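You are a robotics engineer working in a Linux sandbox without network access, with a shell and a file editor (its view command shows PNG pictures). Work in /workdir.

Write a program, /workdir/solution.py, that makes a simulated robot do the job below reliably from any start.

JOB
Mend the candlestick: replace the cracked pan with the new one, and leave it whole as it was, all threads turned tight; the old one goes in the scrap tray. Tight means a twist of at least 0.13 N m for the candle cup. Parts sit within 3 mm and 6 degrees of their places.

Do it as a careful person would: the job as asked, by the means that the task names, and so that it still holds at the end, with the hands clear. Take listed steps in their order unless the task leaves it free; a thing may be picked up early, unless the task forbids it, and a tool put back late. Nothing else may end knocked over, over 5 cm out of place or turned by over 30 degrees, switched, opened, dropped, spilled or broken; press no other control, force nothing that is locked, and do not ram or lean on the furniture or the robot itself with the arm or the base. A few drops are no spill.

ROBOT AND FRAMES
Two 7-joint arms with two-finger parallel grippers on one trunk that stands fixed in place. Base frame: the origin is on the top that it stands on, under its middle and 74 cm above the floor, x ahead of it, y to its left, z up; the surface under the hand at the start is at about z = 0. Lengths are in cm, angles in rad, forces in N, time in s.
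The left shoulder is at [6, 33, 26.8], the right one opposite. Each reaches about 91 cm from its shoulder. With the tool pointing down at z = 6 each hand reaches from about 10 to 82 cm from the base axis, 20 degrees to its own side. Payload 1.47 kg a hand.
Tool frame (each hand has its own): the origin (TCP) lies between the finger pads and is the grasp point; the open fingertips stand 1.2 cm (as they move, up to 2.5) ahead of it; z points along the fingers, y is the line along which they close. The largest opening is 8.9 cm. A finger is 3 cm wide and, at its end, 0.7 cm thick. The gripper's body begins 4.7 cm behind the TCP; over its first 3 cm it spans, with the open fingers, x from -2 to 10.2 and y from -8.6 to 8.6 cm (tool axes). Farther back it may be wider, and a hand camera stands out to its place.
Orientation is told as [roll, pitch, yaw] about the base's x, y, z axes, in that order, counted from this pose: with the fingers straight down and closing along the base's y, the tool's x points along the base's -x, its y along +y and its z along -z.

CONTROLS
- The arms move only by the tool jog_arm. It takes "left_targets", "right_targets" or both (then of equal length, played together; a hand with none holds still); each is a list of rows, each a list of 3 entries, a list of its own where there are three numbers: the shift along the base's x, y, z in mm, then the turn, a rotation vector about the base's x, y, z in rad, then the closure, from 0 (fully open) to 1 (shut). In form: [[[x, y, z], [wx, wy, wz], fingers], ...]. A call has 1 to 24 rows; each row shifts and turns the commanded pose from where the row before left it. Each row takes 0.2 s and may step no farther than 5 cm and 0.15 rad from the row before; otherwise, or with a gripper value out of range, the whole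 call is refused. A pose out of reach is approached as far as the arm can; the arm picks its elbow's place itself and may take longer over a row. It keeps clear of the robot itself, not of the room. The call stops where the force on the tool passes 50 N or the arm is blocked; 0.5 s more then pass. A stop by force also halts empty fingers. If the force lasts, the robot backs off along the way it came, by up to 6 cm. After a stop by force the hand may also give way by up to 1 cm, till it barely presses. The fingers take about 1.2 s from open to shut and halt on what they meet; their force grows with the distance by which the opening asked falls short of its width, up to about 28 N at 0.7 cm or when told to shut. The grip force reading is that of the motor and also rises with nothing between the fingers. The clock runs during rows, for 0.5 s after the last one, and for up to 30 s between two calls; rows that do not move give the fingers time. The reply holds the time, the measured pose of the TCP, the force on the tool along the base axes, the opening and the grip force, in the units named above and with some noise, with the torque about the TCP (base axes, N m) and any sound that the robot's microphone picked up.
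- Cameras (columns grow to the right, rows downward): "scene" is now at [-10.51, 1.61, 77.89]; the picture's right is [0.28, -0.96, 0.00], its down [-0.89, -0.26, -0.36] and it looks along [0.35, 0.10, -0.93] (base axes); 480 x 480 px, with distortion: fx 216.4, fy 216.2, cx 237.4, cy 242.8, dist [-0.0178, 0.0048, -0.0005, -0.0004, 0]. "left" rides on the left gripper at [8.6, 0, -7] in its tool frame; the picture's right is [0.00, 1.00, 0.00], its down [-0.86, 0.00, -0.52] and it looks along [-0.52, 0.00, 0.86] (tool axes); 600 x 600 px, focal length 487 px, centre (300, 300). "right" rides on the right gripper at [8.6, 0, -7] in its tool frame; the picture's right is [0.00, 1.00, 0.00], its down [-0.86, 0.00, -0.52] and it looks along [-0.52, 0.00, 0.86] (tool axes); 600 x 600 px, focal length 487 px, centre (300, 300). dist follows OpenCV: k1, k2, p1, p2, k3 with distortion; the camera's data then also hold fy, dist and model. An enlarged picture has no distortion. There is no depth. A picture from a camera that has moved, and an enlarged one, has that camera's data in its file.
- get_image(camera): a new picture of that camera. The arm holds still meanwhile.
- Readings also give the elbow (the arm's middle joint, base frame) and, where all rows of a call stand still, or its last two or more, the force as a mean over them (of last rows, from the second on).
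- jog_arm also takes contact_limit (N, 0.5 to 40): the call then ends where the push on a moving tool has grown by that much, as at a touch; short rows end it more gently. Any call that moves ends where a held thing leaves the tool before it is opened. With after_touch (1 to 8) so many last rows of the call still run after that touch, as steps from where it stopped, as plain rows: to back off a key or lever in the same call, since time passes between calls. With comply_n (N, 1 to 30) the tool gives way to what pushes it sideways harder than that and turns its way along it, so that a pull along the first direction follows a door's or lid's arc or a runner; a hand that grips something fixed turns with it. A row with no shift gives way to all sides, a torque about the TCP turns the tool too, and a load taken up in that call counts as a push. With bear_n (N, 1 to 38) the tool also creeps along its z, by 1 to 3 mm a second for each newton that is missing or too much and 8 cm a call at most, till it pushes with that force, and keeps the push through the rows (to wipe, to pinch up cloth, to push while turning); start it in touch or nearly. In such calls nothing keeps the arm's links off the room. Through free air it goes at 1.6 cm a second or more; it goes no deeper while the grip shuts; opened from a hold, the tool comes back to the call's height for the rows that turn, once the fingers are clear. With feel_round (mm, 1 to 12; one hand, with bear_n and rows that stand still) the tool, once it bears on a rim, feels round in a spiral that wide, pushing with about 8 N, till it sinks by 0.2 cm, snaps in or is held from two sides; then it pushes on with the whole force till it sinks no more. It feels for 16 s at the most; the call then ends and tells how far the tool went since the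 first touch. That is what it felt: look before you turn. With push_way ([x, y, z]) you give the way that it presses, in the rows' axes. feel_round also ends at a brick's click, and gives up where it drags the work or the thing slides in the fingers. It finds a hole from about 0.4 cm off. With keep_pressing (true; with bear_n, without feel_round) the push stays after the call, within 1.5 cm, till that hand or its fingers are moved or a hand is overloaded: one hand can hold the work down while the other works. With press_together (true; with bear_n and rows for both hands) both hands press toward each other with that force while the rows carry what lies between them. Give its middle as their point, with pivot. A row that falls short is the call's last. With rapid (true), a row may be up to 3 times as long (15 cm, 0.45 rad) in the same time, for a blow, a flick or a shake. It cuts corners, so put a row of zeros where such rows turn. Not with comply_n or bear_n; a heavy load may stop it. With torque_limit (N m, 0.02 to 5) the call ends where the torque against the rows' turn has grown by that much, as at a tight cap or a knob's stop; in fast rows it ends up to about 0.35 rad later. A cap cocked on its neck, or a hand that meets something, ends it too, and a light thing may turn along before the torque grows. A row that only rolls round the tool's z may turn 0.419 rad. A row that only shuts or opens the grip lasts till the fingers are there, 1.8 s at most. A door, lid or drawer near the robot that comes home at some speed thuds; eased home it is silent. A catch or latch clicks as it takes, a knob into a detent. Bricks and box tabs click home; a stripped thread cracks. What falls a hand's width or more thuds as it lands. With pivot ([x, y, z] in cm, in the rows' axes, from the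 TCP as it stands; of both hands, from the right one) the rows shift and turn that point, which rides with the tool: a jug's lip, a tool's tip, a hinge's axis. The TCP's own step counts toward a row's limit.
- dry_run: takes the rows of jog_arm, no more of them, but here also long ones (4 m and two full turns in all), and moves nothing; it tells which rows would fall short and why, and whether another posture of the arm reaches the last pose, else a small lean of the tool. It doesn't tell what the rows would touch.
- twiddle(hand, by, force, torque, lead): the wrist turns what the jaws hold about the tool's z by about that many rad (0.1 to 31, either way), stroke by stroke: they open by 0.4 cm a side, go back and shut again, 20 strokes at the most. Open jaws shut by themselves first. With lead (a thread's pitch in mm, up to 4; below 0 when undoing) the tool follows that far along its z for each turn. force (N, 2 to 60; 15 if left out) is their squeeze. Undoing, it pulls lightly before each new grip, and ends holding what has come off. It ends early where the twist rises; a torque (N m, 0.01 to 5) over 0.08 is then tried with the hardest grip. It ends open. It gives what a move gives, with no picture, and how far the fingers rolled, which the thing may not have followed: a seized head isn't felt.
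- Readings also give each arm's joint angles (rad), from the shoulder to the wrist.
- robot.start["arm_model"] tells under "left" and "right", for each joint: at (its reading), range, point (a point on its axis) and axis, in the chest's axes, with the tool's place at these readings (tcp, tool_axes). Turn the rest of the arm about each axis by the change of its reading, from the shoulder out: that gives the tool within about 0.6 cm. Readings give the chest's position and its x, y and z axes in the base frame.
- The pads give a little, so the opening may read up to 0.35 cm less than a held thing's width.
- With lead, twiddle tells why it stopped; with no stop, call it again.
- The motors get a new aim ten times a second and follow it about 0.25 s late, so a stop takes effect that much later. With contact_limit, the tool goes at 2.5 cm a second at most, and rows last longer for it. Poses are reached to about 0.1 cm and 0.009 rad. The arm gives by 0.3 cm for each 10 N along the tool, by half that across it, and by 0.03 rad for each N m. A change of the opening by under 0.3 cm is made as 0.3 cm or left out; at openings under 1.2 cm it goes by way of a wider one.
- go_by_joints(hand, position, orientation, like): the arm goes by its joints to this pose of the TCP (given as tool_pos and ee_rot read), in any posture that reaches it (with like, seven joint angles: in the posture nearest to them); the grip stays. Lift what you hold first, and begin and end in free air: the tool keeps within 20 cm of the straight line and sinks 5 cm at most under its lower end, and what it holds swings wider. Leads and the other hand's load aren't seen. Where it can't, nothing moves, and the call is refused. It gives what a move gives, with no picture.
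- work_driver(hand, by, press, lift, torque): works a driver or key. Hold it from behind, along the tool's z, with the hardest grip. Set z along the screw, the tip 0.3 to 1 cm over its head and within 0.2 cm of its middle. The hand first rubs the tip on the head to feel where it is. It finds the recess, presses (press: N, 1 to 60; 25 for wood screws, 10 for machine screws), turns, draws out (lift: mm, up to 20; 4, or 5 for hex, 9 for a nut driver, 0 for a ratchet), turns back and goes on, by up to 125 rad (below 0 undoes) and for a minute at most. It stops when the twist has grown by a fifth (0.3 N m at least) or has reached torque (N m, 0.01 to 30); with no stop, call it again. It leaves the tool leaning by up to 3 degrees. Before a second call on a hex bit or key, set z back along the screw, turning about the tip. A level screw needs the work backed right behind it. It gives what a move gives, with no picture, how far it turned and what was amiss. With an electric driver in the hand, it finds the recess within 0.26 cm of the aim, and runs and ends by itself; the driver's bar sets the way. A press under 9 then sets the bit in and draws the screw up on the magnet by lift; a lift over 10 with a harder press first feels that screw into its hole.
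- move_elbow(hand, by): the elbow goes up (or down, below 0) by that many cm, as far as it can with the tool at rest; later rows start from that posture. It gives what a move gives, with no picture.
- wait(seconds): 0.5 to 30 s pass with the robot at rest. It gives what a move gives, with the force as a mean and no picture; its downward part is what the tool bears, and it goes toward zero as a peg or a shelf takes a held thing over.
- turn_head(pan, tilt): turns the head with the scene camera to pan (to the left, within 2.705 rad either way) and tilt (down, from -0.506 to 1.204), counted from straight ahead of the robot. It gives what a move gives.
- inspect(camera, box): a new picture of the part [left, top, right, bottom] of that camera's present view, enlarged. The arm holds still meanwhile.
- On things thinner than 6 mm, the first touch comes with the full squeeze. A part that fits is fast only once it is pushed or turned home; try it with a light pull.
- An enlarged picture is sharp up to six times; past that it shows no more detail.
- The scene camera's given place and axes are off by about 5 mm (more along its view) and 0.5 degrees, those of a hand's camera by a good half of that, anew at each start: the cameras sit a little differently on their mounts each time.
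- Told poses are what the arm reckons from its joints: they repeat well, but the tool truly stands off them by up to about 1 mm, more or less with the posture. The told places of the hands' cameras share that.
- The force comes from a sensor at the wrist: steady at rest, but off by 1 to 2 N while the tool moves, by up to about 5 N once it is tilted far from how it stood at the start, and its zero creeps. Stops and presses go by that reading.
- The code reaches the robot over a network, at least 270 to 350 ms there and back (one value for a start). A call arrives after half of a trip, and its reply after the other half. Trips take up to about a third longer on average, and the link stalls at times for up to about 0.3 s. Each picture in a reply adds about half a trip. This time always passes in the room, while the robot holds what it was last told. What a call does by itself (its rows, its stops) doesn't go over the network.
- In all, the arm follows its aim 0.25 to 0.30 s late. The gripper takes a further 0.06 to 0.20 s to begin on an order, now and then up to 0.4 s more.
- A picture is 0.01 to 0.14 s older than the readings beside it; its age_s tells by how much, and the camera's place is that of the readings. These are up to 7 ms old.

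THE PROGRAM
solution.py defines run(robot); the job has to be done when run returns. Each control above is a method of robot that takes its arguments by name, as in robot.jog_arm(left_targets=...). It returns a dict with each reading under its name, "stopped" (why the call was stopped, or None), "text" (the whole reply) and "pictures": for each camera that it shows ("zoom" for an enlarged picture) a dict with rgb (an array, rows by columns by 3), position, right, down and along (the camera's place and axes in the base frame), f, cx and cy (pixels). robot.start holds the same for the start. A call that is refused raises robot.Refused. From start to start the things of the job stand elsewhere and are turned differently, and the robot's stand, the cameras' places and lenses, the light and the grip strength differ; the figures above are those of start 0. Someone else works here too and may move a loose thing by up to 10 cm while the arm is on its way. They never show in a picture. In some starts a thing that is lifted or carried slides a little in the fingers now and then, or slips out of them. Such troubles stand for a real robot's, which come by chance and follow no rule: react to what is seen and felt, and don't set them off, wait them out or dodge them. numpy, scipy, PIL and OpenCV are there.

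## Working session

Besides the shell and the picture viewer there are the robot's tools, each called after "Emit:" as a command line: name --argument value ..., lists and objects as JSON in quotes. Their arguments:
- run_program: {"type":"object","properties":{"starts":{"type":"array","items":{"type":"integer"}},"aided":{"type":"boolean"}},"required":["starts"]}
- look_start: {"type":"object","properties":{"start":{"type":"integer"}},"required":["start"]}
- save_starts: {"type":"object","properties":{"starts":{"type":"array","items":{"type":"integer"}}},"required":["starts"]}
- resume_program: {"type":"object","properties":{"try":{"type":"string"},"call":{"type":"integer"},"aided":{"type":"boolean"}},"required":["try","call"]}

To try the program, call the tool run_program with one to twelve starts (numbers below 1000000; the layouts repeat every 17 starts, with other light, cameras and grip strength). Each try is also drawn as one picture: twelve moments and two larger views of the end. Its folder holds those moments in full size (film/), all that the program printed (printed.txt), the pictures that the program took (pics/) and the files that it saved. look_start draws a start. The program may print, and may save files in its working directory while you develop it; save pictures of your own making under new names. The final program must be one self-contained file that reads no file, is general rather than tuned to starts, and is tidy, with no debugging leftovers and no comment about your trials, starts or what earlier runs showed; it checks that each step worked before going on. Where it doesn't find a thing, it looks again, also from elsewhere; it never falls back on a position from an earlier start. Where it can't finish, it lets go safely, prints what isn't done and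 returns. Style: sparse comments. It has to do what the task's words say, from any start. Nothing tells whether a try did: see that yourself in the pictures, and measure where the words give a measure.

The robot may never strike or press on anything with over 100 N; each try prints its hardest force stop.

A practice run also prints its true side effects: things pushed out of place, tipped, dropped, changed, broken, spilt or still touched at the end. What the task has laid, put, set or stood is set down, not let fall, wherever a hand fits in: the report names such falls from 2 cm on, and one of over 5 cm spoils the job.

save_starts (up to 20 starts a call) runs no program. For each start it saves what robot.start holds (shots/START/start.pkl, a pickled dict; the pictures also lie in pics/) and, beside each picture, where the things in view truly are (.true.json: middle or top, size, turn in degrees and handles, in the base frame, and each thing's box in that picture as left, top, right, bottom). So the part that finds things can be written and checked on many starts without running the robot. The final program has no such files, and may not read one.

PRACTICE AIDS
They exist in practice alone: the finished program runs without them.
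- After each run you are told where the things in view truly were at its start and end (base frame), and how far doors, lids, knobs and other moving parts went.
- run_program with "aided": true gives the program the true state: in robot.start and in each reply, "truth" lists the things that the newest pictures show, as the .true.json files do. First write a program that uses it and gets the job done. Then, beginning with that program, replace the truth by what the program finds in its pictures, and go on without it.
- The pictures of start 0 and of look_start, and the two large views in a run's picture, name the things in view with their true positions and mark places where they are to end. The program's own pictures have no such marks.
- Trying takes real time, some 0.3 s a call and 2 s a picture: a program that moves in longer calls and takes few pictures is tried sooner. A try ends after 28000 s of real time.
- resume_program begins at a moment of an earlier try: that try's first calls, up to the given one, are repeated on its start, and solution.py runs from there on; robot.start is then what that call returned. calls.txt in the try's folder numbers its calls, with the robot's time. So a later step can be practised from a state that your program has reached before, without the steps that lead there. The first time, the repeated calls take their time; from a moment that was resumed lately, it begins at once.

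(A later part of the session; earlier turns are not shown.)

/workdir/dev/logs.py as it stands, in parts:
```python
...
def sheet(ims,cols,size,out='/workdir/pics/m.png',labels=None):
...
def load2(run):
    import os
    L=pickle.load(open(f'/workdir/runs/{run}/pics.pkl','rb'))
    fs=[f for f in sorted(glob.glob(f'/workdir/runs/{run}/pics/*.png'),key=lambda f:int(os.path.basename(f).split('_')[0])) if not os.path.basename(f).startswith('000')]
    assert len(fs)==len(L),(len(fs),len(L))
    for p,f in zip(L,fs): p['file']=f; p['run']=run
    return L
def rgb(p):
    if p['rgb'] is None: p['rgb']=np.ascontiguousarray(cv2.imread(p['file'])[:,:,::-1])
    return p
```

```bash
cd /workdir && cat dev/src/a_vision.py
```

```text
"""Mend the candlestick: swap the cracked pan for the new one and screw it together again."""
import cv2
import numpy as np
from scipy.spatial.transform import Rotation

X, Y, Z = np.eye(3)

# Colour contrasts, as weights on log RGB.
LIGHT = np.array([1, 1, 1]) / 3
BRASS = np.array([0, 1.0, -1])
BLUE = np.array([-0.7, -0.3, 1])
RED = np.array([1.0, -1.7, 0.7])
WOOD = np.array([1.0, -0.5, -0.5])

# Round parts as (radius, height) in cm from their undersides.
FOOT = [(0, 0.18), (5.16, 0.18), (5.16, 0.515), (0, 1.3)]
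COLUMN = [(1.5, 1.3), (1.5, 11.8)]
STUD = [(0.378, 12.2), (0.378, 13.19), (0.307, 13.35), (0, 13.35)]
PAN = [(1.2, 0), (2.89, 0.55), (2.89, 1.365)]
CUP = [(0, 0), (0.92, 0), (0.92, 1.4), (1.45, 1.82), (1.45, 3.95), (1.525, 4.07), (1.525, 4.4), (0, 4.4)]
CANDLE = [(0, 0), (0.9, 0), (0.976, 0.3), (0.976, 9.9), (0.86, 11), (0, 11.1)]
PAN_SEAT, CUP_SEAT, THREAD_START, STUD_TOP, CANDLE_SEAT = 11.8, 12.2, 12.7, 13.35, 14.2
BOARD_TOP, TRAY_FLOOR, TRAY_RIM, BLOCK_TOP = 0.9, 0.4, 2.6, 2.0
BLOCK_ON_BOARD, PEG_ON_BOARD = (-20, 6, 0), (-10, -6, 0)


def unit(v):
    return v / np.maximum(np.linalg.norm(v, axis=-1, keepdims=True), 1e-9)


def turn(vector):
    return Rotation.from_rotvec(vector).as_matrix()


def turn_vector(matrix):
    return Rotation.from_matrix(matrix).as_rotvec()


def swing(a, b):
    """The shortest turn that takes direction a to b, as a rotation vector."""
    axis = np.cross(a, b)
    return unit(axis) * np.arctan2(np.linalg.norm(axis), a @ b)


def heading(angle):
    return np.stack([np.cos(angle), np.sin(angle), 0 * angle], -1)


def bearing(v):
    return np.arctan2(v[1], v[0])


def wrap(angle):
    return (angle + np.pi) % (2 * np.pi) - np.pi


def apart(a, b):
    return np.linalg.norm((np.asarray(a) - b)[..., :2], axis=-1)


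def at_height(p, z):
    return np.array([p[0], p[1], z])


def circle(n):
    return heading(np.arange(n) * 2 * np.pi / n)


def lattice(a, half_a, b, half_b, step):
    u, v = (np.arange(-round(h / step), round(h / step) + 1) * step for h in (half_a, half_b))
    return u[:, None, None] * a + v[None, :, None] * b


class Pose:
    def __init__(self, p, R=np.eye(3)):
        self.p, self.R = np.array(p, float), R

    def __call__(self, points):
        return self.p + np.asarray(points, float) @ self.R.T

    def __matmul__(self, other):
        return Pose(self(other.p), self.R @ other.R)

    def __add__(self, shift):
        return Pose(self.p + shift, self.R)

    def inverse(self):
        return Pose(-self.R.T @ self.p, self.R.T)

    def turned(self, vector, about):
        R = turn(vector)
        return Pose(about + R @ (self.p - about), R @ self.R)

    def raised(self, height):
        return self + height * self.axis

    @property
    def axis(self):
        return self.R[:, 2]

    @property
    def lean(self):
        return np.arccos(np.clip(self.R[2, 2], -1, 1))


CAMERA_ON_TOOL = Pose([8.625, 0, -7.005], turn(-0.5436 * Y) @ turn(np.pi / 2 * Z))


class View:
    """A picture with its camera. mount corrects the told camera pose and may be refined later."""

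    def __init__(self, picture, mount):
        axes = np.array([picture[k] for k in ('right', 'down', 'along')], float).T
        self.told, self.mount = Pose(picture['position'], turn(turn_vector(axes))), mount
        self.f, self.centre = picture['f'], np.array([picture['cx'], picture['cy']]) - 0.5
        self.log = np.log(cv2.GaussianBlur(picture['rgb'].astype(np.float32), (0, 0), 0.9) + 6)

    @property
    def camera(self):
        return self.told @ Pose(self.mount[:3], turn(self.mount[3:]))

    @property
    def tool(self):
        return self.told @ CAMERA_ON_TOOL.inverse()

    def project(self, points):
        q = self.camera.inverse()(points)
        return self.centre + self.f * q[..., :2] / np.maximum(q[..., 2:], 0.5)

    def colours(self, points):
        return cv2.remap(self.log, self.project(points).astype(np.float32), None, cv2.INTER_LINEAR,
                         borderValue=(np.nan,) * 3)

    def seen_at(self, point, height):
        """Where the line of sight through a point passes a height."""
        eye = self.camera.p
        return eye + (point - eye) * (height - eye[2]) / (point[2] - eye[2])

    def pixel(self, points):
        return np.linalg.norm(points - self.camera.p, axis=-1) / self.f


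# Shapes: functions of the eye's place that give rows of (point, tangent, outward, inner colour).

def arc(radius, height, colour, eye, first=0, last=180, n=72):
    angles = (np.arange(n) + 0.5) * 360 / n - 180
    angles = angles[(abs(angles) >= first) & (abs(angles) <= last)]
    return [(radius * o + height * Z, np.cross(Z, o), o, colour) for o in heading(np.radians(angles) + bearing(eye))]


def hidden(points, eye, profile, margin=0.1, start=0.3):
    radii, heights = np.array(profile, float).T
    q = points[:, None] + unit(eye - points)[:, None] * np.arange(start, 28, 0.15)[:, None]
    radius = np.interp(q[..., 2], heights + np.arange(len(heights)) * 1e-6, radii, -9, -9)
    return (np.hypot(q[..., 0], q[..., 1]) < radius + margin).any(1)


def outline(profile, colour, eye, step):
    """The silhouette of a round part."""
    corners = np.array(profile, float)
    sides = np.diff(corners, axis=0)
    normals = unit(sides[:, ::-1] * [1, -1])
    away, rows = np.hypot(*eye[:2]), []
    for i, ((r, z), (dr, dz), (nr, nz)) in enumerate(zip(corners, sides, normals)):
        if i and sides[i - 1] @ normals[i] > 0:
            angles = np.linspace(-np.pi, np.pi, int(2 * np.pi * r / step), endpoint=False)
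            facing = normals[i - 1:i + 1] @ [away * np.cos(angles) - r, eye[2] - z + 0 * angles] > 0
            mr, mz = normals[i - 1] + normals[i]
            rows += [(r * o + z * Z, np.cross(Z, o), mr * o + mz * Z, colour)
                     for o in heading(angles[facing[0] != facing[1]] + bearing(eye))]
        reach = nr * r - nz * (eye[2] - z)
        if abs(reach) < nr * away:
            n = int(np.hypot(dr, dz) / step / 1.5)
            for o in heading(np.arccos(reach / (nr * away)) * np.array([1, -1]) + bearing(eye)):
                along = dr * o + dz * Z
                rows += [(r * o + z * Z + along * (k + 0.5) / n, along, nr * o + nz * Z, colour) for k in range(n)]
    inner = hidden(np.array([row[0] + 0.08 * unit(row[2]) for row in rows]), eye, profile, 0, -6)
    return [row for row, skip in zip(rows, inner) if not skip]


def uncovered(rows, eye, covers):
    points = np.array([row[0] for row in rows])
    skip = np.zeros(len(rows), bool)
    for profile, height in covers:
        skip |= hidden(points - height * Z, eye - height * Z, profile)
    return [row for row, s in zip(rows, skip) if not s]


def pan_shape(eye):
    return arc(2.617, 1.365, -BLUE, eye) + arc(2.888, 1.365, BLUE, eye, 100) + arc(2.874, 1.07, BLUE, eye, 0, 70)


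def cup_shape(eye):
    return outline(CUP, BRASS, eye, 0.12) + (arc(1.172, 4.4, -LIGHT, eye, n=48) if eye[2] > 6 else [])


def candle_shape(eye):
    return outline(CANDLE, RED, eye, 0.15)


def candle_top_shape(eye):
    return [row for row in candle_shape(eye) if row[0][2] > 4]


def candle_end_shape(eye):
    return [row for row in candle_shape(eye) if row[0][2] < 5.5]


def stud_shape(eye):
    return outline(STUD, BRASS, eye, 0.06)


def block_shape(eye):
    rim = arc(1.175, BLOCK_TOP, -LIGHT, eye, n=36)
    for o in circle(4):
        along = np.cross(Z, o)
        height = 0 if o @ eye > 2.2 else BLOCK_TOP
        rim += [(2.2 * o + s * along + height * Z, along, o, WOOD) for s in np.linspace(-1.8, 1.8, 9)]
    return rim


def foot_shape(eye):
    return uncovered(outline(FOOT, BRASS, eye, 0.3), eye, [(COLUMN, 0)])


def candlestick_shape(eye):
    layers = [(foot_shape, FOOT, 0), (pan_shape, PAN, PAN_SEAT), (cup_shape, CUP, CUP_SEAT),
              (candle_shape, CANDLE, CANDLE_SEAT)]
    rows = []
    for i, (shape, _, height) in enumerate(layers):
        own = [(row[0] + height * Z, *row[1:]) for row in shape(eye - height * Z)]
        rows += uncovered(own, eye, [layer[1:] for layer in layers[i + 1:]])
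    return rows


def edge_samples(view, shape, pose):
    eye = view.camera.p
    points, tangents, outward, colours = np.array(shape(pose.inverse()(eye))).transpose(1, 0, 2)
    points = pose(points)
    normals = unit(np.cross(tangents @ pose.R.T, points - eye))
    normals *= np.sign(np.sum(normals * (outward @ pose.R.T), 1, keepdims=True))
    return points, normals, colours


def find_edges(view, points, normals, colours, reach):
    """Offset in pixels and strength of the best edge across each sample."""
    s = np.arange(-reach - 3.5, reach + 3.6, 0.5)
    seen = view.colours(points[:, None] + (view.pixel(points)[:, None] * s)[..., None] * normals[:, None])
    contrast = np.einsum('msk,mk->ms', seen[:, :-12] - seen[:, 12:], colours)
    slope, s = np.linalg.norm(seen[:, 4:-8] - seen[:, 8:-4], axis=2) * np.clip(contrast / 0.25, 0, 1), s[6:-6]
    slope[np.isnan(slope).any(1)] = 0
    i = np.argmax((slope * (1 - 0.3 * (s / reach) ** 2))[:, 1:-1], 1) + 1
    before, peak, after = (slope[np.arange(len(i)), i + k] for k in (-1, 0, 1))
    good = (peak >= before) & (peak >= after)
    return s[i] + good * 0.25 * (before - after) / np.minimum(before - 2 * peak + after, -1e-6), peak * good


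def scan(views, shape, pose, half_a, half_b, a=X, b=Y):
    """The best shift of a shape over a patch spanned by directions a and b, and its score."""
    step = max(3 * views[0].pixel(pose.p), np.sqrt(half_a * half_b) / 12)
    shifts, score = lattice(a, half_a, b, half_b, step).reshape(-1, 1, 3), 0
    for view in views:
        points, normals, colours = edge_samples(view, shape, pose)
        inner, outer = (view.colours(points + shifts + side * step * normals) for side in (-0.8, 0.8))
        score += np.tanh(np.nan_to_num(np.sum((inner - outer) * colours, 2)) / 0.4).mean(1) / len(views)
    return pose + shifts[np.argmax(score), 0], score.max()


def fit(views, shape, pose, spread, frame=None, calibrate=False, reaches=(7, 4, 2.5, 2)):
    """Fit a pose to the edges in the views; gives it and the share of its edges that were found.

    spread: how far it may shift (cm) and turn (rad) in frame. With calibrate the camera mount is fitted too."""
    frame, mount = frame or Pose(pose.p), views[0].mount
    prior = 1 / np.maximum([*spread, *np.repeat([0.3, 0.006], 3) * calibrate], 1e-5) ** 2
    total, start = np.r_[np.zeros(6), mount * calibrate], pose
    for reach in reaches:
        rows, offsets, weights = [], [], []
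        for view in views:
            points, normals, colours = edge_samples(view, shape, pose)
            offset, strength = find_edges(view, points, normals, colours, reach)
            slopes = [sign * v @ f.R for sign, f in ((1, frame), (-1, view.camera))
                      for v in (normals, np.cross(points - f.p, normals))]
            rows.append(np.hstack(slopes) / view.pixel(points)[:, None])
            offsets.append(offset)
            weights.append(np.clip((strength - 0.06) / 0.15, 0, 1))
        rows, offsets, weights = map(np.concatenate, (rows, offsets, weights))
        step = np.zeros(12)
        for scale in np.maximum(reach / np.array([1.5, 2, 3, 3]), 0.8):
            w = 0.5 * weights / (1 + ((offsets - rows @ step) / scale) ** 2) ** 2
            step = np.linalg.solve(rows.T @ (rows * w[:, None]) + np.diag(prior), rows.T @ (w * offsets) - prior * total)
        total += step
        pose = start.turned(frame.R @ total[3:6], frame.p) + frame.R @ total[:3]
        if calibrate:
            mount[:] = total[6:]
    return pose, np.mean(weights * (abs(offsets - rows @ step) < 1.3))


# Flat patterns for wide searches: rows of (place a, place b, colour that is stronger at a than at b).

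def round_pattern(inner, outer, colour, n=24):
    return [(inner * o, outer * o, colour) for o in circle(n)]


def box_pattern(half_x, half_y, inner, outer, colour, n):
    rows = []
    for o, half, other in ((X, half_x, half_y), (-X, half_x, half_y), (Y, half_y, half_x), (-Y, half_y, half_x)):
        for s in np.linspace(-0.8, 0.8, n) * other:
            rows.append((*((half + d) * o + s * np.cross(Z, o) for d in (inner, outer)), colour))
    return rows


FOOT_PATTERN = round_pattern(4.4, 6.0, BRASS / 0.8)
CUP_PATTERN = round_pattern(0.6, 3.6, BRASS / 0.8)
BLOCK_PATTERN = round_pattern(1.7, 3.9, WOOD / 0.4, 16) + round_pattern(1.7, 0.3, LIGHT / 0.4, 8)
TRAY_PATTERN = (box_pattern(6.35, 5.35, -0.7, 0.9, -BRASS / 0.07, 8)
                + box_pattern(6.35, 5.35, 0, -0.6, LIGHT / 0.3, 6))
BOARD_PATTERN = box_pattern(27, 13, -1.5, 1.5, -WOOD / 0.4, 10) + [
    (a + BLOCK_ON_BOARD, b + BLOCK_ON_BOARD, c) for a, b, c in round_pattern(1.7, 4.5, WOOD / 0.4, 8)]


class Plan:
    """A view redrawn from above at one height, over a patch of the table."""

    def __init__(self, view, centre, half_x, half_y, step, border):
        self.step, self.border = step, int(round(border / step))
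        self.points = centre + lattice(X, half_x + border, Y, half_y + border, step)
        self.colours = view.colours(self.points)

    def shifted(self, layer, shift=(0, 0)):
        i, j = (self.border + int(round(s / self.step)) for s in shift[:2])
        return layer[i:i + len(layer) - 2 * self.border, j:j + layer.shape[1] - 2 * self.border]

    def best(self, score, allowed=None):
        places = self.shifted(self.points)
        if allowed:
            score = np.where(allowed(places), score, -1)
        i = np.unravel_index(np.argmax(score), score.shape)
        return places[i], score[i]

    def match(self, pattern, angle=0.0):
        R, layers, score = turn(angle * Z), {}, 0
        for a, b, colour in pattern:
            if tuple(colour) not in layers:
                layers[tuple(colour)] = self.colours @ colour.astype(np.float32)
            layer = layers[tuple(colour)]
            score = score + np.nan_to_num(np.tanh(self.shifted(layer, R @ a) - self.shifted(layer, R @ b)))
        return score / len(pattern)

    def best_turned(self, pattern, degrees, allowed=None):
        return max(((*self.best(self.match(pattern, a), allowed), a) for a in np.radians(degrees)), key=lambda f: f[1])


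def find_board(view, centre, half_x, half_y):
    plan = Plan(view, at_height(centre, BOARD_TOP), half_x, half_y, 0.5, 33)
    place, score, angle = plan.best_turned(BOARD_PATTERN, range(0, 360, 2))
    return Pose(place, turn(angle * Z)), score


def find_foot(view, centre, half_x, half_y, allowed=None):
    plan = Plan(view, at_height(centre, BOARD_TOP + 0.3), half_x, half_y, 0.25, 6.5)
    place, score = plan.best(plan.match(FOOT_PATTERN), allowed)
    return Pose(at_height(place, BOARD_TOP)), score


def find_block(view, centre, half):
    plan = Plan(view, at_height(centre, BOARD_TOP + BLOCK_TOP), half, half, 0.1, 4.2)
    place, score = plan.best(plan.match(BLOCK_PATTERN))
    return at_height(place, BOARD_TOP), score


def find_pan(view, centre, half_x, half_y, allowed=None):
    """Look for a thin blue ring, with room for a lean."""
    plan = Plan(view, at_height(centre, BOARD_TOP + 1.2), half_x, half_y, 0.1, 4)
    blue = np.nan_to_num(plan.colours @ BLUE, nan=9).astype(np.float32)
    blue = cv2.GaussianBlur(blue, (0, 0), 1)
    line = cv2.morphologyEx(blue, cv2.MORPH_TOPHAT, np.ones((9, 9), np.uint8)) * (blue < 2)
    line = np.tanh(np.maximum(line - 0.05, 0) / 0.15)
    near = cv2.dilate(line, cv2.getStructuringElement(cv2.MORPH_ELLIPSE, (9, 9)))
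    score = np.mean([0.7 * plan.shifted(near, 2.75 * o) + 0.3 * plan.shifted(line, 2.75 * o)
                     - 0.5 * plan.shifted(line, 1.6 * o) for o in circle(32)], 0)
    place, score = plan.best(score, allowed)
    return Pose(at_height(place, BOARD_TOP)), score


def find_cup(view, centre, half_x, half_y, allowed=None):
    plan = Plan(view, at_height(centre, BOARD_TOP + 2), half_x, half_y, 0.25, 4)
    return plan.best(plan.match(CUP_PATTERN), allowed)


def find_red(view, centre, half_x, half_y, allowed=None):
    """The points of the largest red patch."""
    plan = Plan(view, at_height(centre, BOARD_TOP + 1), half_x, half_y, 0.2, 0)
    red = (np.nan_to_num(plan.colours @ RED) > 0.45) & (allowed(plan.points) if allowed else True)
    count, labels = cv2.connectedComponents(red.astype(np.uint8))
    return max((plan.points[labels == i] for i in range(1, count)), key=len, default=[])


def find_tray(view, centre, half_x, half_y, allowed=None):
    plan = Plan(view, at_height(centre, BOARD_TOP + TRAY_RIM), half_x, half_y, 0.2, 9.5)
    place, score, angle = plan.best_turned(TRAY_PATTERN, range(0, 180, 4), allowed)
    return Pose(at_height(place, BOARD_TOP), turn(angle * Z)), score
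```

```bash
cd /workdir && cat dev/src/b_things.py; cat dev/hook.py dev/build.py dev/logs.py dev/tl.py
```

```text
UPRIGHT = [1, 1, 0, 0, 0, 0]
LYING = 0.7


def best_of(results):
    return max(results, key=lambda result: result[1])


class Thing:
    """guesses() searches a patch of a view, measure() finds the pose near a guess, refine() checks a known one."""

    pose, height, enough = None, 0, 0.3

    def refine(self, views, pose):
        return pose, 1

    def middle(self, pose):
        return pose((0, 0, self.height / 2))

    def obstacles(self):
        """Upright cylinders round the thing: rows of (x, y, top, radius)."""
        return []


class Spot(Thing):
    name = 'board'

    def __init__(self, place):
        self.pose = Pose(at_height(place, BOARD_TOP))


class Stem(Thing):
    name = 'candlestick'

    def __init__(self, parts):
        self.parts = parts

    def guesses(self, view, *patch):
        pose, score = find_foot(view, *patch)
        return [pose] if score > 0.4 else []

    def measure(self, views, guess):
        return self.refine(views, Pose(np.median([find_foot(view, guess.p, 3, 3)[0].p for view in views], 0)))

    def calibrate(self, views, guess):
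        """Measure the whole candlestick together with how the camera sits on its hand."""
        views[0].mount[:] = 0
        pose = Pose(np.median([find_foot(view, guess.p, 3, 3)[0].p for view in views], 0))
        for shape in foot_shape, candlestick_shape:
            pose, quality = fit(views, shape, pose, UPRIGHT, calibrate=True, reaches=(12, 8, 4, 3, 2))
        return pose, quality

    def refine(self, views, pose):
        pose, quality = fit(views, foot_shape, pose, UPRIGHT)
        if sum(part.mounted for part in self.parts) == 1:
            by_stud, seen = fit(views, stud_shape, pose, np.multiply(UPRIGHT, 0.1), reaches=(5, 3, 2))
            note('stud', by_stud.p - pose.p, seen)
            pose = by_stud if seen > 0.3 else pose
        return pose, quality

    def covers(self, places, eye):
        """Which places are seen on the stem or behind it."""
        ray = (eye - places) / (eye - places)[..., 2:]
        return np.any([apart(places + (z - places[..., 2:]) * ray, self.pose.p) < radius
                       for z, radius in ((1.5, 4.8), (4, 2.6), (7, 2.2), (10, 2.2), (13.5, 1.5))], 0)

    def obstacles(self):
        return [[*self.pose((0, 0, top)), radius] for top, radius in ((1, 5.2), (STUD_TOP, 2.9))]


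class Block(Thing):
    name = 'wooden block'

    def guesses(self, view, centre, *_):
        return [Pose(find_block(view, self.pose.p, 8)[0], self.pose.R)]

    def measure(self, views, guess):
        place = np.median([find_block(view, guess.p, 3)[0] for view in views], 0)
        return fit(views, block_shape, Pose(place, guess.R), [1, 1, 0, 0, 0, 0.1], reaches=(10, 6, 3, 2))

    def obstacles(self):
        return [[*self.pose(BLOCK_TOP * Z), 3.1]]


class Tray(Thing):
    name, enough = 'scrap tray', 0.55

    def guesses(self, view, *patch):
        pose, score = find_tray(view, *patch)
        return [pose] if score > 0.4 else []

    def measure(self, views, guess):
        found = [find_tray(view, guess.p, 4, 4) for view in views]
        best, score = best_of(found)
        alike = [pose.p for pose, _ in found if apart(pose.p, best.p) < 1.5]
        note('tray', [(f[0].p[:2], f[1]) for f in found])
        return Pose(np.mean(alike, 0), best.R), score * (len(alike) > 1)

    def obstacles(self):
        return [[*self.pose(a + TRAY_RIM * Z), 0.3] for a, _, _ in box_pattern(6.35, 5.35, 0, 0, None, 8)]


class Part(Thing):
    """A loose round part. While it is carried, hold is its pose in the tool's frame."""

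    hold, lost = None, False

    def __init__(self, name):
        self.name = name
        self.radius, self.height = np.max(self.profile, 0)

    @property
    def mounted(self):
        return bool(self.pose and not self.hold and not self.lost and self.pose.p[2] > PAN_SEAT)

    @property
    def pitch(self):
        """How far its top is turned from the wrist toward the camera."""
        return np.arctan2(self.hold.axis[0], -self.hold.axis[2])

    def laid(self, middle, direction):
        """Its pose lying on the board with its top that way."""
        return Pose(at_height(middle, BOARD_TOP + self.radius) - self.height / 2 * direction, turn(swing(Z, direction)))

    def measure(self, views, guess):
        best = self.refine(views, scan(views, self.shape_at(guess), guess, 2, 2)[0])
        if best[1] < 0.55:
            scans = [scan(views, self.shape_at(pose), pose, 2, 2) for pose in self.alternatives(views, guess)]
            scans.sort(key=lambda result: -result[1])
            best = best_of([best] + [self.refine(views, pose) for pose, _ in scans[:4]])
        return best

    def shape_at(self, pose):
        return self.shape

    def refine(self, views, pose):
        spread = [1, 1, 0.5, 0.2, 0.2, 0.2] if pose.lean > 0.1 else [1, 1, 0.5, self.wobble, self.wobble, 0]
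        return fit(views, self.shape_at(pose), pose, spread, Pose(self.middle(pose)), reaches=(12, 8, 4, 2.5, 2))

    def measure_held(self, view, pose):
        """It may have slid between the pads, and turned there."""
        tool, results = view.tool, []
        for angle in 0, 0.12, -0.12, 0.25, -0.25:
            turned = pose.turned(angle * tool.R[:, 1], self.middle(pose))
            start, _ = scan([view], self.shape, turned, 0.6, 1.8, tool.R[:, 0], tool.axis)
            results.append(fit([view], self.shape, start, self.held_spread, Pose(self.middle(start), tool.R)))
            if results[0][1] > 0.6:
                break
        return best_of(results)

    def obstacles(self):
        return [[*self.pose((0, 0, h)) + self.radius * np.sin(self.pose.lean) * Z, self.radius]
                for h in np.linspace(0, self.height, int(self.height) + 1)]


class Pan(Part):
    profile, shape, seat = PAN, staticmethod(pan_shape), PAN_SEAT
    grip_height, width, opening, release, tips = 1.15, 5.7, 7.8, 7.0, 2.15
    wobble, held_spread = 0.3, [0.3, 0.05, 1, 0.1, 0.2, 0]

    def guesses(self, view, *patch):
        pose, score = find_pan(view, *patch)
        return [pose] if score > 0.35 else []

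    def alternatives(self, views, guess):
        return [Pose(guess.p).turned(0.4 * o, guess.p + Z) for o in circle(8)]


class Cup(Part):
    profile, shape, seat = CUP, staticmethod(cup_shape), CUP_SEAT
    grip_height, width, opening, release, tips = 2.9, 2.9, 5.0, 4.5, 2.5
    wobble, held_spread = 0.03, [0.2, 0.04, 1, 0.01, 0.05, 0]

    def guesses(self, view, *patch):
        place, score = find_cup(view, *patch)
        note('blob', place, score)
        return [Pose(at_height(place, BOARD_TOP))] if score > 0.5 else []

    def alternatives(self, views, guess):
        middle = self.middle(guess)
        return [Pose(at_height(middle, BOARD_TOP))] + [self.laid(middle, o) for o in circle(16)]


class Candle(Part):
    profile, shape, seat = CANDLE, staticmethod(candle_shape), CANDLE_SEAT
    grip_height, width, opening, release, tips = 7.2, 1.9, 5.0, 4.5, 2.5
    wobble, held_spread = 0.05, [0.03, 0.03, 0.3, 0.005, 0.004, 0]

    def guesses(self, view, *patch):
        """A red streak is the candle lying either way round, or standing at the streak's near end."""
        points = find_red(view, *patch)
        if len(points) < 50:
            return []
        middle = points.mean(0)
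        along = np.linalg.svd(points - middle, full_matrices=False)[2][0]
        near = points[np.argmin(apart(points, view.camera.p))]
        return [self.laid(middle, along), self.laid(middle, -along), Pose(at_height(near, BOARD_TOP))]

    def alternatives(self, views, guess):
        return [pose for view in views for pose in self.guesses(view, self.middle(guess), 9, 9)]

    def shape_at(self, pose):
        return candle_shape if pose.lean > LYING else candle_top_shape

    def measure_held(self, view, pose):
        """Its lower end is the first break in the colour of its face."""
        heights = np.arange(3, -4.5, -0.05)
        face = 0.92 * heading(bearing(pose.inverse()(view.camera.p)) + np.linspace(-0.4, 0.4, 9))
        colours = np.nan_to_num(view.colours(pose(face + heights[:, None, None] * Z)).mean(1))
        change = np.linalg.norm(colours[6:] - colours[:-6], axis=1)
        if change.max() > 0.28:
            first = np.argmax(change > 0.28)
            pose = pose.raised(heights[3 + first + np.argmax(change[first:first + 8])])
        return fit([view], candle_end_shape, pose, self.held_spread, view.tool, reaches=(4, 2.5, 2))


class Seat:
    """Where a part is to rest: so high on a thing, below a rim or tip that it passes on the way."""

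    def __init__(self, thing, height, rim=0.0, slack=0.3):
        self.thing, self.height, self.rim, self.slack = thing, height, rim, slack

    @property
    def place(self):
        return self.thing.pose(self.height * Z)

    def holds(self, part):
        return (apart(part.pose.p, self.place) < self.slack and part.pose.lean < 0.08
                and part.pose.p[2] - self.place[2] < 0.25)


class Aside(Seat):
    """A place to keep a part meanwhile; anywhere off the stem will do."""

    def holds(self, part):
        return not part.mounted


import pickle, builtins, time, traceback
np.set_printoptions(suppress=True, precision=2, linewidth=220)
_LOG = open('log.txt', 'w'); _PICS = []; _STATE = {'t': 0, 'n': 0, 'T': {}, 'last': {}}
def _f(a):
    if isinstance(a, (float, np.floating)): return '%.3f' % a
    if isinstance(a, (list, tuple)): return '(' + ' '.join(_f(b) for b in a) + ')'
    return str(a)
def note(*a): builtins.print('%6.1f c%d p%d' % (_STATE['t'], _STATE['n'], len(_PICS)), *map(_f, a), file=_LOG, flush=True)
def print(*a): note('PRINT', *a); builtins.print('%.0f' % _STATE['t'], *a)
class _Robot:
    def __init__(s, r): s.r, s.start, s.Refused = r, r.start, r.Refused
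    def __getattr__(s, k):
        def call(**a):
            o = getattr(s.r, k)(**a); _STATE['n'] += 1
            if 'time_s' in o: _STATE['t'] = o['time_s']
            if 'left_tool_pos' in o: _STATE['last'] = {k: v for k, v in o.items() if k not in ('pictures', 'truth', 'arm_model')}
            for t in o.get('truth', []):
                if 'centre' in t: _STATE['T'][t['name']] = t
            if k == 'jog_arm':
                ex = [l[:150] for l in o['text'].split('\n') if not any(l.startswith(k) for k in ('left_', 'right_', 'chest', 'head', 'time_s', 'left joints', 'right joints', 'stopped in'))]
                if ex: note('  !', ex)
                if o['stopped'] and 'as much as was asked' not in o['stopped'] and 'torque' not in o['stopped']: note('  ! stop', o['stopped'][:150])
            for cam, p in (o.get('pictures') or {}).items():
                p = dict(p); p['rgb'] = None; p.update(cam=cam, tag=str(_STATE['n']), T=dict(_STATE['T']), last=_STATE['last']); _PICS.append(p)
            return o
        return call
_run = run
def run(robot):
    try: _run(_Robot(robot))
    except Exception:
        note(traceback.format_exc()); builtins.print(traceback.format_exc()[-900:])
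    finally:
        note('END cpu', time.process_time()); pickle.dump(_PICS, open('pics.pkl', 'wb'))
import sys,glob,re
s=''.join(open(f).read() for f in sorted(glob.glob('/workdir/dev/src/*.py')))
if 'final' in sys.argv: s=''.join(l for l in s.splitlines(True) if not l.strip().startswith('note('))
else:
    for extra in sys.argv[1:]: s+='\n\n'+open(f'/workdir/dev/{extra}.py').read()
    s+=open('/workdir/dev/hook.py').read()
open('/workdir/solution.py','w').write(s); compile(s,'solution.py','exec'); print(len(s.splitlines()),'lines')
import pickle, glob, cv2, numpy as np
def load(run):
    L=pickle.load(open(f'/workdir/runs/{run}/log.pkl','rb'))
    for p in L:
        p['rgb']=cv2.imdecode(p['rgb'],1); p['run']=run
    return L
def runs(pat='*'): return sorted(r.split('/')[-2] for r in glob.glob(f'/workdir/runs/{pat}/log.pkl'))
def sheet(ims,cols,size,out='/workdir/pics/m.png',labels=None):
    o=[]
    for i,im in enumerate(ims):
        h,w=im.shape[:2]; k=size/max(h,w)
        im=cv2.resize(np.ascontiguousarray(im),(int(w*k),int(h*k)),interpolation=cv2.INTER_AREA if k<1 else cv2.INTER_CUBIC)
        c=np.zeros((size,size,3),np.uint8); c[:im.shape[0],:im.shape[1]]=im[:,:,::-1]
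        if labels: cv2.putText(c,labels[i],(3,14),0,0.45,(0,255,255),1)
        o.append(c)
    while len(o)%cols: o.append(np.zeros_like(o[0]))
    cv2.imwrite(out,np.vstack([np.hstack(o[i:i+cols]) for i in range(0,len(o),cols)]))
def load2(run):
    import os
    L=pickle.load(open(f'/workdir/runs/{run}/pics.pkl','rb'))
    fs=[f for f in sorted(glob.glob(f'/workdir/runs/{run}/pics/*.png'),key=lambda f:int(os.path.basename(f).split('_')[0])) if not os.path.basename(f).startswith('000')]
    assert len(fs)==len(L),(len(fs),len(L))
    for p,f in zip(L,fs): p['file']=f; p['run']=run
    return L
def rgb(p):
    if p['rgb'] is None: p['rgb']=np.ascontiguousarray(cv2.imread(p['file'])[:,:,::-1])
    return p
import sys,time; sys.path[:0]=['dev','dev/src']
from logs import *
from a_vision import *
DOWN=np.diag([-1.,1,-1])
def tool(p): s=p['cam']; return Pose(p['last'][s+'_tool_pos'],Rotation.from_euler('xyz',p['last'][s+'_ee_rot']).as_matrix()@DOWN)
def calib(L,tag='calib'):
    m=np.zeros(6); ps=[p for p in L if p['tag'] in('calib','ringA') and p['cam']=='left'][:4]; vs=[View(p,m) for p in ps]
    c=np.array(ps[0]['T']['candlestick stem']['centre'])
    f=Pose(np.mean([find_foot(v,c,3,3)[0].p for v in vs],0))
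    f,q=fit(vs,stem_shape(),f,[1,1,0,0,0,0],calibrate=True,reaches=(12,8,4))
    f,q=fit(vs,stem_shape(True,False,True),f,[1,1,0,0,0,0],calibrate=True,reaches=(12,8,4,3,2))
    return m,f,q,vs
def draw(p,v,items,box=(0,0,600),size=600):
    x,y,s=box; K=size/s; im=(255*(p['rgb'][y:y+s,x:x+s]/255.)**0.6).astype(np.uint8); im=cv2.resize(im,(size,size),interpolation=cv2.INTER_CUBIC)
    for sh,po in items:
        for q in v.project(edge_samples(v,sh,po)[0]): cv2.circle(im,tuple(np.round(((q+.5-[x,y])*K-0.5)*16).astype(int)),16,(0,255,0),-1,cv2.LINE_AA,4)
    return im
import types
def module():
    m=types.ModuleType('sol'); m.note=lambda *a:None
    exec(compile(''.join(open(f).read() for f in sorted(glob.glob('/workdir/dev/src/*.py'))),'sol','exec'),m.__dict__); return m
S=module()
def mounts(L):
    out={}
    for side in('right','left'):
        ps=[p for p in L if p['cam']==side][:3]; m=np.zeros(6); vs=[S.View(rgb(p),m) for p in ps]
        S.Stem([]).calibrate(vs,S.Pose(at_height(vs[1].tool.p,.9))); out[side]=m
    return out
```

```bash
cd /workdir && cut -c1-190 runs/021_start110/log.txt | sed -n '/STEP scrap/,$p' | head -90
```

```text
 245.4 c155 p52 STEP scrap_old_pan
 252.4 c161 p55 examine cracked pan [25.04 -8.65 12.72] 0.244 0.696 [-0.01  0.02  0.02]
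 252.4 c161 p55 holds cracked pan [ 3.04 12.95 11.42] 0.244
 252.4 c161 p55 room 3.000 0.000
 260.8 c166 p56 reach cracked pan [ 0.02  0.02 -0.04] 0.653 [0.   0.07 0.08]
 270.6 c172 p57 held cracked pan [0.08 0.01 2.26] -0.047 0.691 5.800
 279.1 c178 p60 tray (([ 21.8 -21.8] 0.459) ([ 21.4 -22. ] 0.523) ([ 18.4 -24.8] 0.389))
 279.1 c178 p60 examine scrap tray [ 21.6 -21.9   0.9] 0.000 0.523 [-0.4 -0.3  0. ]
 285.4 c184 p63 elbow 4.387
 287.3 c185 p63 elbow now 4.387
 293.6 c191 p66 tray (([ 17.2 -17.4] 0.165) ([ 17.8 -21.4] 0.194) ([ 17.2 -21.4] 0.338))
 293.6 c191 p66 examine scrap tray [ 17.5 -21.4   0.9] 0.000 0.338 [ 3.7 -0.6  0. ]
 300.7 c197 p69 tray (([ 17.4 -25.2] 0.433) ([ 21.4 -22. ] 0.518) ([ 21.8 -21.8] 0.452))
 300.7 c197 p69 examine scrap tray [ 21.6 -21.9   0.9] 0.000 0.518 [ 0.2 -0.1  0. ]
 307.4 c203 p72 tray (([ 21.6 -22. ] 0.459) ([ 21.4 -22. ] 0.516) ([ 17.6 -25.4] 0.424))
 307.4 c203 p72 examine scrap tray [ 21.5 -22.    0.9] 0.000 0.516 [-0.1  0.   0. ]
 307.4 c203 p72 elbow 4.486
 309.2 c204 p72 elbow now 4.486
 313.9 c206 p73 elbow 16.848
 316.7 c207 p73 elbow now 6.296
 326.3 c213 p76 tray (([ 21.6 -22. ] 0.459) ([ 21.4 -22. ] 0.516) ([ 24.4 -21.8] 0.375))
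 326.3 c213 p76 examine scrap tray [ 21.5 -22.    0.9] 0.000 0.516 [-0.5 -0.4  0. ]
 341.2 c225 p82 tray (([20.6 -3. ] 0.321) ([19.2 -4.2] 0.346) ([20.4 -4. ] 0.271))
 341.2 c225 p82 examine scrap tray [19.8 -4.1  0.9] 0.000 0.346 [1.2 2.7 0. ]
 350.5 c231 p85 tray (([26.6 30. ] 0.235) ([25.6 30.6] 0.300) ([25.8 37.8] 0.230))
 350.5 c231 p85 examine scrap tray [26.1 30.3  0.9] 0.000 0.300 [ 0.7 -3.7  0. ]
 350.5 c231 p85 elbow 25.323
 353.9 c232 p85 elbow now 1.395
 361.3 c238 p88 tray (([46.4 34. ] 0.244) ([41.6 32.2] 0.245) ([43.  27.6] 0.265))
 361.3 c238 p88 examine scrap tray [43.  27.6  0.9] 0.000 0.000 [-1.8 -2.4  0. ]
 369.2 c244 p91 elbow 4.589
 371.6 c245 p91 elbow now 4.589
 378.1 c251 p94 tray (([21.2 11.4] 0.326) ([21.  11.4] 0.370) ([21.4  3.6] 0.247))
 378.1 c251 p94 examine scrap tray [21.1 11.4  0.9] 0.000 0.370 [1.9 4.  0. ]
 378.1 c251 p94 elbow -12.277
 380.9 c252 p94 elbow now -6.632
 387.3 c258 p97 tray (([18.6 21.6] 0.167) ([15.6 27. ] 0.428) ([18.6 19.4] 0.154))
 387.3 c258 p97 examine scrap tray [15.6 27.   0.9] 0.000 0.000 [0.2 3.8 0. ]
 387.3 c258 p97 elbow 11.811
 390.1 c259 p97 elbow now 6.025
 397.5 c265 p100 tray (([43.4 30.6] 0.254) ([36.  24.4] 0.308) ([36.  24.2] 0.271))
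 397.5 c265 p100 examine scrap tray [36.  24.3  0.9] 0.000 0.308 [-4.  -3.7  0. ]
 407.2 c271 p103 elbow 8.555
 410.0 c272 p103 elbow now 3.118
 411.6 c273 p103   ! (left hand out of reach, approached as far as the arm can: row 4 (row 4: the arm would meet the other arm; short by 2.2 cm and 0.035 rad))
 412.7 c274 p103   ! (left hand out of reach, approached as far as the arm can: row 1 (row 1: the arm would meet the other arm; short by 3.0 cm and 0.035 rad))
 413.7 c275 p103   ! (left hand out of reach, approached as far as the arm can: row 1 (row 1: the arm would meet the other arm; short by 3.0 cm and 0.035 rad))
 413.7 c275 p103 PRINT The left hand fell short of its aim.
 413.7 c276 p104 held cracked pan [ 0.12 -0.01  2.26] -0.635 0.818 5.640
 413.7 c276 p104 room 2.620 -1.902
 413.7 c277 p104 elbow 4.324
 416.0 c278 p104 elbow now 0.563
 424.1 c281 p105 held cracked pan [ 0.09 -0.01  2.27] 0.045 0.714 5.640
 424.1 c281 p105 aim board [0. 0. 0.] 1
 429.9 c286 p107 lowered cracked pan True 0.146 [-0.01 -0.03  0.15]
 441.6 c295 p110 examine cracked pan [ 34.64 -17.55   0.92] 0.922 0.686 [ 0.07  0.01 -0.12]
 441.6 c295 p110 holds cracked pan [12.64  4.05 -0.38] 0.922
 441.6 c295 p110 room 2.600 -2.000
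 457.0 c301 p111 reach cracked pan [-0.09 -0.01  0.09] 0.809 [0.03 0.04 0.03]
 459.7 c303 p112 reach cracked pan [-0.06 -0.01  0.04] 0.703 [ 0.01  0.   -0.02]
 470.0 c309 p113 held cracked pan [ 0.1  -0.02  2.26] -0.143 0.758 5.680
 476.8 c315 p116 tray (([ 21.8 -21.8] 0.458) ([ 21.2 -22. ] 0.532) ([ 21.6 -22. ] 0.376))
 476.8 c315 p116 examine scrap tray [ 21.53 -21.93   0.9 ] 0.000 0.532 [-0.47 -0.33  0.  ]
 490.0 c327 p122 tray (([ 16.8 -17. ] 0.163) ([ 18.4 -21.4] 0.243) ([ 16.6 -21.4] 0.348))
 490.0 c327 p122 examine scrap tray [ 16.6 -21.4   0.9] 0.000 0.000 [ 2.2 -1.   0. ]
 497.0 c333 p125 tray (([ 17.8 -25.2] 0.439) ([ 21.6 -22. ] 0.518) ([ 21.8 -21.8] 0.461))
 497.0 c333 p125 examine scrap tray [ 21.7 -21.9   0.9] 0.000 0.518 [0.3 0.1 0. ]
 503.6 c339 p128 tray (([ 21.6 -22. ] 0.459) ([ 21.4 -22. ] 0.513) ([ 17.6 -24.2] 0.386))
 503.6 c339 p128 examine scrap tray [ 21.5 -22.    0.9] 0.000 0.513 [-0.1  0.   0. ]
 509.6 c341 p129 elbow 23.578
 512.7 c342 p129 elbow now 8.392
 523.0 c348 p132 tray (([ 21.8 -21.8] 0.463) ([ 21.4 -22. ] 0.522) ([ 18.4 -24.6] 0.357))
 523.0 c348 p132 examine scrap tray [ 21.6 -21.9   0.9] 0.000 0.522 [-0.4 -0.3  0. ]
 537.8 c360 p138 tray (([19.2 -4. ] 0.361) ([19.4 -2.4] 0.404) ([13.8 -8.4] 0.251))
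 537.8 c360 p138 examine scrap tray [19.4 -2.4  0.9] 0.000 0.000 [4.  3.8 0. ]
 547.8 c366 p141 tray (([26.6 29.8] 0.251) ([28.2 30.4] 0.311) ([26.2 37.6] 0.243))
 547.8 c366 p141 examine scrap tray [28.2 30.4  0.9] 0.000 0.000 [ 2.8 -3.4  0. ]
 547.8 c366 p141 elbow 26.318
 551.1 c367 p141 elbow now 5.339
 559.0 c373 p144 tray (([46.4 34.2] 0.229) ([41.6 31.8] 0.261) ([43.2 27.2] 0.277))
 559.0 c373 p144 examine scrap tray [43.2 27.2  0.9] 0.000 0.000 [-1.6 -3.2  0. ]
 566.5 c379 p147 elbow 8.484
 568.9 c380 p147 elbow now 6.516
 575.1 c386 p150 tray (([20.4 10. ] 0.321) ([20.8 11.6] 0.344) ([21.4  3.6] 0.244))
 575.1 c386 p150 examine scrap tray [20.8 11.6  0.9] 0.000 0.000 [1.8 4.  0. ]
 575.1 c386 p150 elbow -10.664
 577.9 c387 p150 elbow now -3.034
 585.0 c393 p153 tray (([22.  25.8] 0.245) ([16.8 32.6] 0.496) ([22.4 26.4] 0.173))
 585.0 c393 p153 examine scrap tray [16.8 32.6  0.9] 0.000 0.000 [-1.6  4.   0. ]
 585.0 c393 p153 elbow 20.306
```

```bash
cd /workdir && cut -c1-190 runs/021_start104/log.txt | sed -n '/STEP fit_new/,$p' | head -60; echo; cut -c1-190 runs/021_start106/log.txt | sed -n '/STEP screw_cup/,$p' | head -60
```

```text
 322.8 c199 p67 STEP fit_new_pan
 332.7 c205 p70 examine new pan [29.62 16.74  0.98] 1.676 0.700 [-0.28  0.34  0.08]
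 332.7 c205 p70 holds new pan [  5.81  19.37 -11.72] 1.676
 332.7 c205 p70 room 0.983 -0.400
 345.1 c210 p71 reach new pan [ 0.04 -0.05  0.01] 0.670 [0.02 0.03 0.02]
 347.8 c212 p72 reach new pan [ 0.06 -0.05  0.04] 0.676 [ 0.   -0.02  0.1 ]
 358.4 c218 p73 held new pan [ 0.1  -0.01  2.86] -0.894 0.712 5.630
 358.4 c218 p73 elbow -5.773
 360.4 c219 p73 elbow now -0.907
 368.6 c224 p75   ! (heard: thud)
 368.6 c224 p75   ! stop stopped in row 5 (left hand): the held thing left the tool; the commanded pose is now the measured one
 368.6 c225 p76 examine candlestick [23.8  -2.68  0.9 ] 0.000 0.687 [-0.01 -0.04  0.  ]
 368.6 c226 p77 held new pan [ 0.1  -0.01  2.86] -0.894 0.081 1.750
 368.6 c226 p77 room 3.000 0.000
 373.2 c228 p77 PRINT The new pan slipped out of the fingers.
 387.1 c234 p80 examine new pan [31.38 19.17  2.22] 66.010 0.151 [1.76 2.43 1.24]
 387.1 c234 p80 elbow -8.411
 389.6 c235 p80 elbow now -4.895
 403.5 c241 p83 examine candlestick [23.8  -2.67  0.9 ] 0.000 0.685 [-0.    0.01 -0.  ]
 410.0 c247 p86 examine new pan [23.39 -1.02 12.83] 29.870 0.057 [-0.41  1.65  0.13]
 425.1 c253 p89 elbow 7.825
 426.9 c254 p89 elbow now 4.695
 444.5 c256 p90 elbow 11.109
 446.7 c257 p90 elbow now 3.092
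 476.3 c263 p93 examine new pan [26.8  -0.78  1.3 ] 23.087 0.139 [-0.1   1.22  0.4 ]
 492.8 c275 p99 examine new pan [29.63 -4.22  1.57] 17.085 0.773 [-0.17  0.18  0.67]
 492.8 c275 p99 holds new pan [  5.83  -1.55 -11.13] 17.085
 492.8 c275 p99 room -0.558 0.881
 504.2 c280 p100 reach new pan [0.05 0.01 0.11] 0.629 [-0.04  0.02 -0.13]
 506.8 c281 p100 PRINT The hand met something on its way.
 520.8 c288 p103 examine new pan [29.63 -4.2   1.57] 17.009 0.692 [ 0.01  0.02 -0.  ]
 520.8 c288 p103 holds new pan [  5.84  -1.53 -11.13] 17.009
 520.8 c288 p103 room -0.570 0.929
 533.6 c293 p104 reach new pan [0.06 0.01 0.12] 0.561 [-0.01  0.04  0.05]
 536.4 c294 p104 PRINT The hand met something on its way.
 550.1 c301 p107 examine new pan [29.6  -4.19  1.62] 17.521 0.763 [-0.03  0.01  0.05]
 550.1 c301 p107 holds new pan [  5.81  -1.52 -11.08] 17.521
 550.1 c301 p107 room -0.523 0.929
 562.9 c306 p108 reach new pan [ 0.06 -0.02  0.06] 0.591 [-0.07  0.03 -0.05]
 565.7 c307 p108 PRINT The hand met something on its way.
 579.4 c314 p111 examine new pan [29.6  -4.21  1.62] 17.587 0.742 [-0.01 -0.01  0.  ]
 579.4 c314 p111 holds new pan [  5.8   -1.54 -11.08] 17.587
 579.4 c314 p111 room -0.523 0.926
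 592.1 c319 p112 reach new pan [0.04 0.   0.09] 0.604 [ 0.06  0.09 -0.03]
 594.9 c320 p112 PRINT The hand met something on its way.
 608.6 c327 p115 examine new pan [29.57 -4.18  1.61] 17.618 0.724 [-0.02  0.02 -0.01]
 608.6 c327 p115 holds new pan [  5.78  -1.51 -11.09] 17.618
 608.6 c327 p115 room -0.527 0.916
 621.6 c332 p116 reach new pan [ 0.07 -0.02  0.08] 0.606 [ 0.02 -0.02  0.04]
 624.3 c333 p116 PRINT The hand met something on its way.
 624.3 c333 p116 PRINT Not done: fit new pan, screw cup on, put candle in
 656.7 c335 p116 END cpu 11.481

 398.6 c252 p85 STEP screw_cup_on
 405.4 c258 p88 examine candle cup [23.7   0.13  0.86] 1.176 0.631 [ 0.01  0.03 -0.  ]
 405.4 c258 p88 holds candle cup [-13.88  -1.22 -12.74] 1.176
 405.4 c258 p88 room 3.000 0.000
 416.2 c263 p89 reach candle cup [-0.02 -0.03  0.09] 0.674 [0.02 0.02 0.04]
 419.2 c265 p90 reach candle cup [-0.06  0.04  0.02] 0.672 [-0.05  0.04  0.01]
 429.2 c271 p91 held candle cup [-0.13 -0.    4.13] -0.262 0.611 2.880
 431.9 c272 p91   ! (heard: thud)
 431.9 c272 p91   ! stop stopped in row 7 (left hand): the held thing left the tool; the commanded pose is now the measured one
 431.9 c272 p91 PRINT The candle cup slipped out of the fingers.
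 439.6 c279 p94 examine candle cup [25.24 -1.4   0.86] 1.176 0.000 [ 1.53 -1.53  0.  ]
 439.6 c279 p94 elbow -5.427
 442.4 c280 p94 elbow now -5.427
 448.8 c286 p97 stud [-0.01 -0.01  0.  ] 0.652
 448.8 c286 p97 examine candlestick [37.58  1.35  0.9 ] 0.000 0.657 [ 0.   -0.01  0.  ]
 455.1 c292 p100 examine candle cup [37.3   1.71  2.01] 87.278 0.204 [ -0.28   0.37 -11.09]
 463.2 c298 p103 blob [30.45 -0.12  2.9 ] 0.608
 469.7 c304 p106 examine candle cup [31.16  0.96  0.83] 0.050 0.634 [ 0.71  1.08 -0.07]
 469.7 c304 p106 holds candle cup [ -6.42  -0.38 -12.77] 0.050
 469.7 c304 p106 room 0.362 -1.600
 483.2 c309 p107 reach candle cup [-0.01  0.    0.04] 0.687 [ 0.04  0.06 -0.04]
 486.4 c310 p107 PRINT The hand met something on its way.
 493.7 c317 p110 examine candle cup [31.19  0.96  0.84] 0.532 0.633 [0.03 0.   0.01]
 493.7 c317 p110 holds candle cup [ -6.39  -0.38 -12.76] 0.532
 493.7 c317 p110 room 0.372 -1.600
 506.4 c322 p111 reach candle cup [-0.07 -0.02  0.02] 0.684 [ 0.01 -0.05  0.02]
 509.5 c323 p111 PRINT The hand met something on its way.
 516.9 c330 p114 examine candle cup [31.2   0.94  0.84] 0.826 0.587 [ 0.01 -0.02 -0.  ]
 516.9 c330 p114 holds candle cup [ -6.37  -0.4  -12.76] 0.826
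 516.9 c330 p114 room 0.370 -1.600
 529.6 c335 p115 reach candle cup [-0.06  0.01  0.04] 0.706 [-0.06 -0.02  0.06]
 532.8 c336 p115 PRINT The hand met something on its way.
 540.2 c343 p118 examine candle cup [31.21  0.99  0.91] 0.900 0.636 [0.01 0.04 0.07]
 540.2 c343 p118 holds candle cup [ -6.37  -0.36 -12.69] 0.900
 540.2 c343 p118 room 0.424 -1.700
 553.1 c348 p119 reach candle cup [-0.07 -0.03 -0.02] 0.661 [0.07 0.08 0.01]
 556.2 c349 p119 PRINT The hand met something on its way.
 563.6 c356 p122 examine candle cup [31.24  0.97  0.93] 1.536 0.652 [ 0.03 -0.02  0.01]
 563.6 c356 p122 holds candle cup [ -6.34  -0.38 -12.67] 1.536
 563.6 c356 p122 room 0.435 -1.700
 576.4 c361 p123 reach candle cup [-0.11 -0.01 -0.06] 0.690 [-0.    0.01 -0.03]
 579.6 c362 p123 PRINT The hand met something on its way.
 579.6 c362 p123 PRINT Not done: screw cup on, put candle in
 585.9 c364 p123 END cpu 12.618
```

```bash
cd /workdir && ls runs/021_start110 runs/021_start104 runs/021_start104/film; cat > /tmp/v.py <<'E'
import sys; sys.path[:0]=['dev']
from logs import *
L=load2('021_start110')
idx=[57,58,59,66,67,68]
sheet([rgb(L[i])['rgb'] for i in idx],3,500,labels=[str(i) for i in idx])
E
python /tmp/v.py
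```

```text
runs/021_start104:
calls.txt
film
film.png
log.txt
pics
pics.pkl
printed.txt
solution.py

runs/021_start104/film:
00_0s.png
01_25s.png
02_49s.png
03_92s.png
04_123s.png
05_157s.png
06_199s.png
07_252s.png
08_314s.png
09_444s.png
10_550s.png
11_657s.png

runs/021_start110:
calls.txt
film
film.png
log.txt
pics
pics.pkl
printed.txt
solution.py
```

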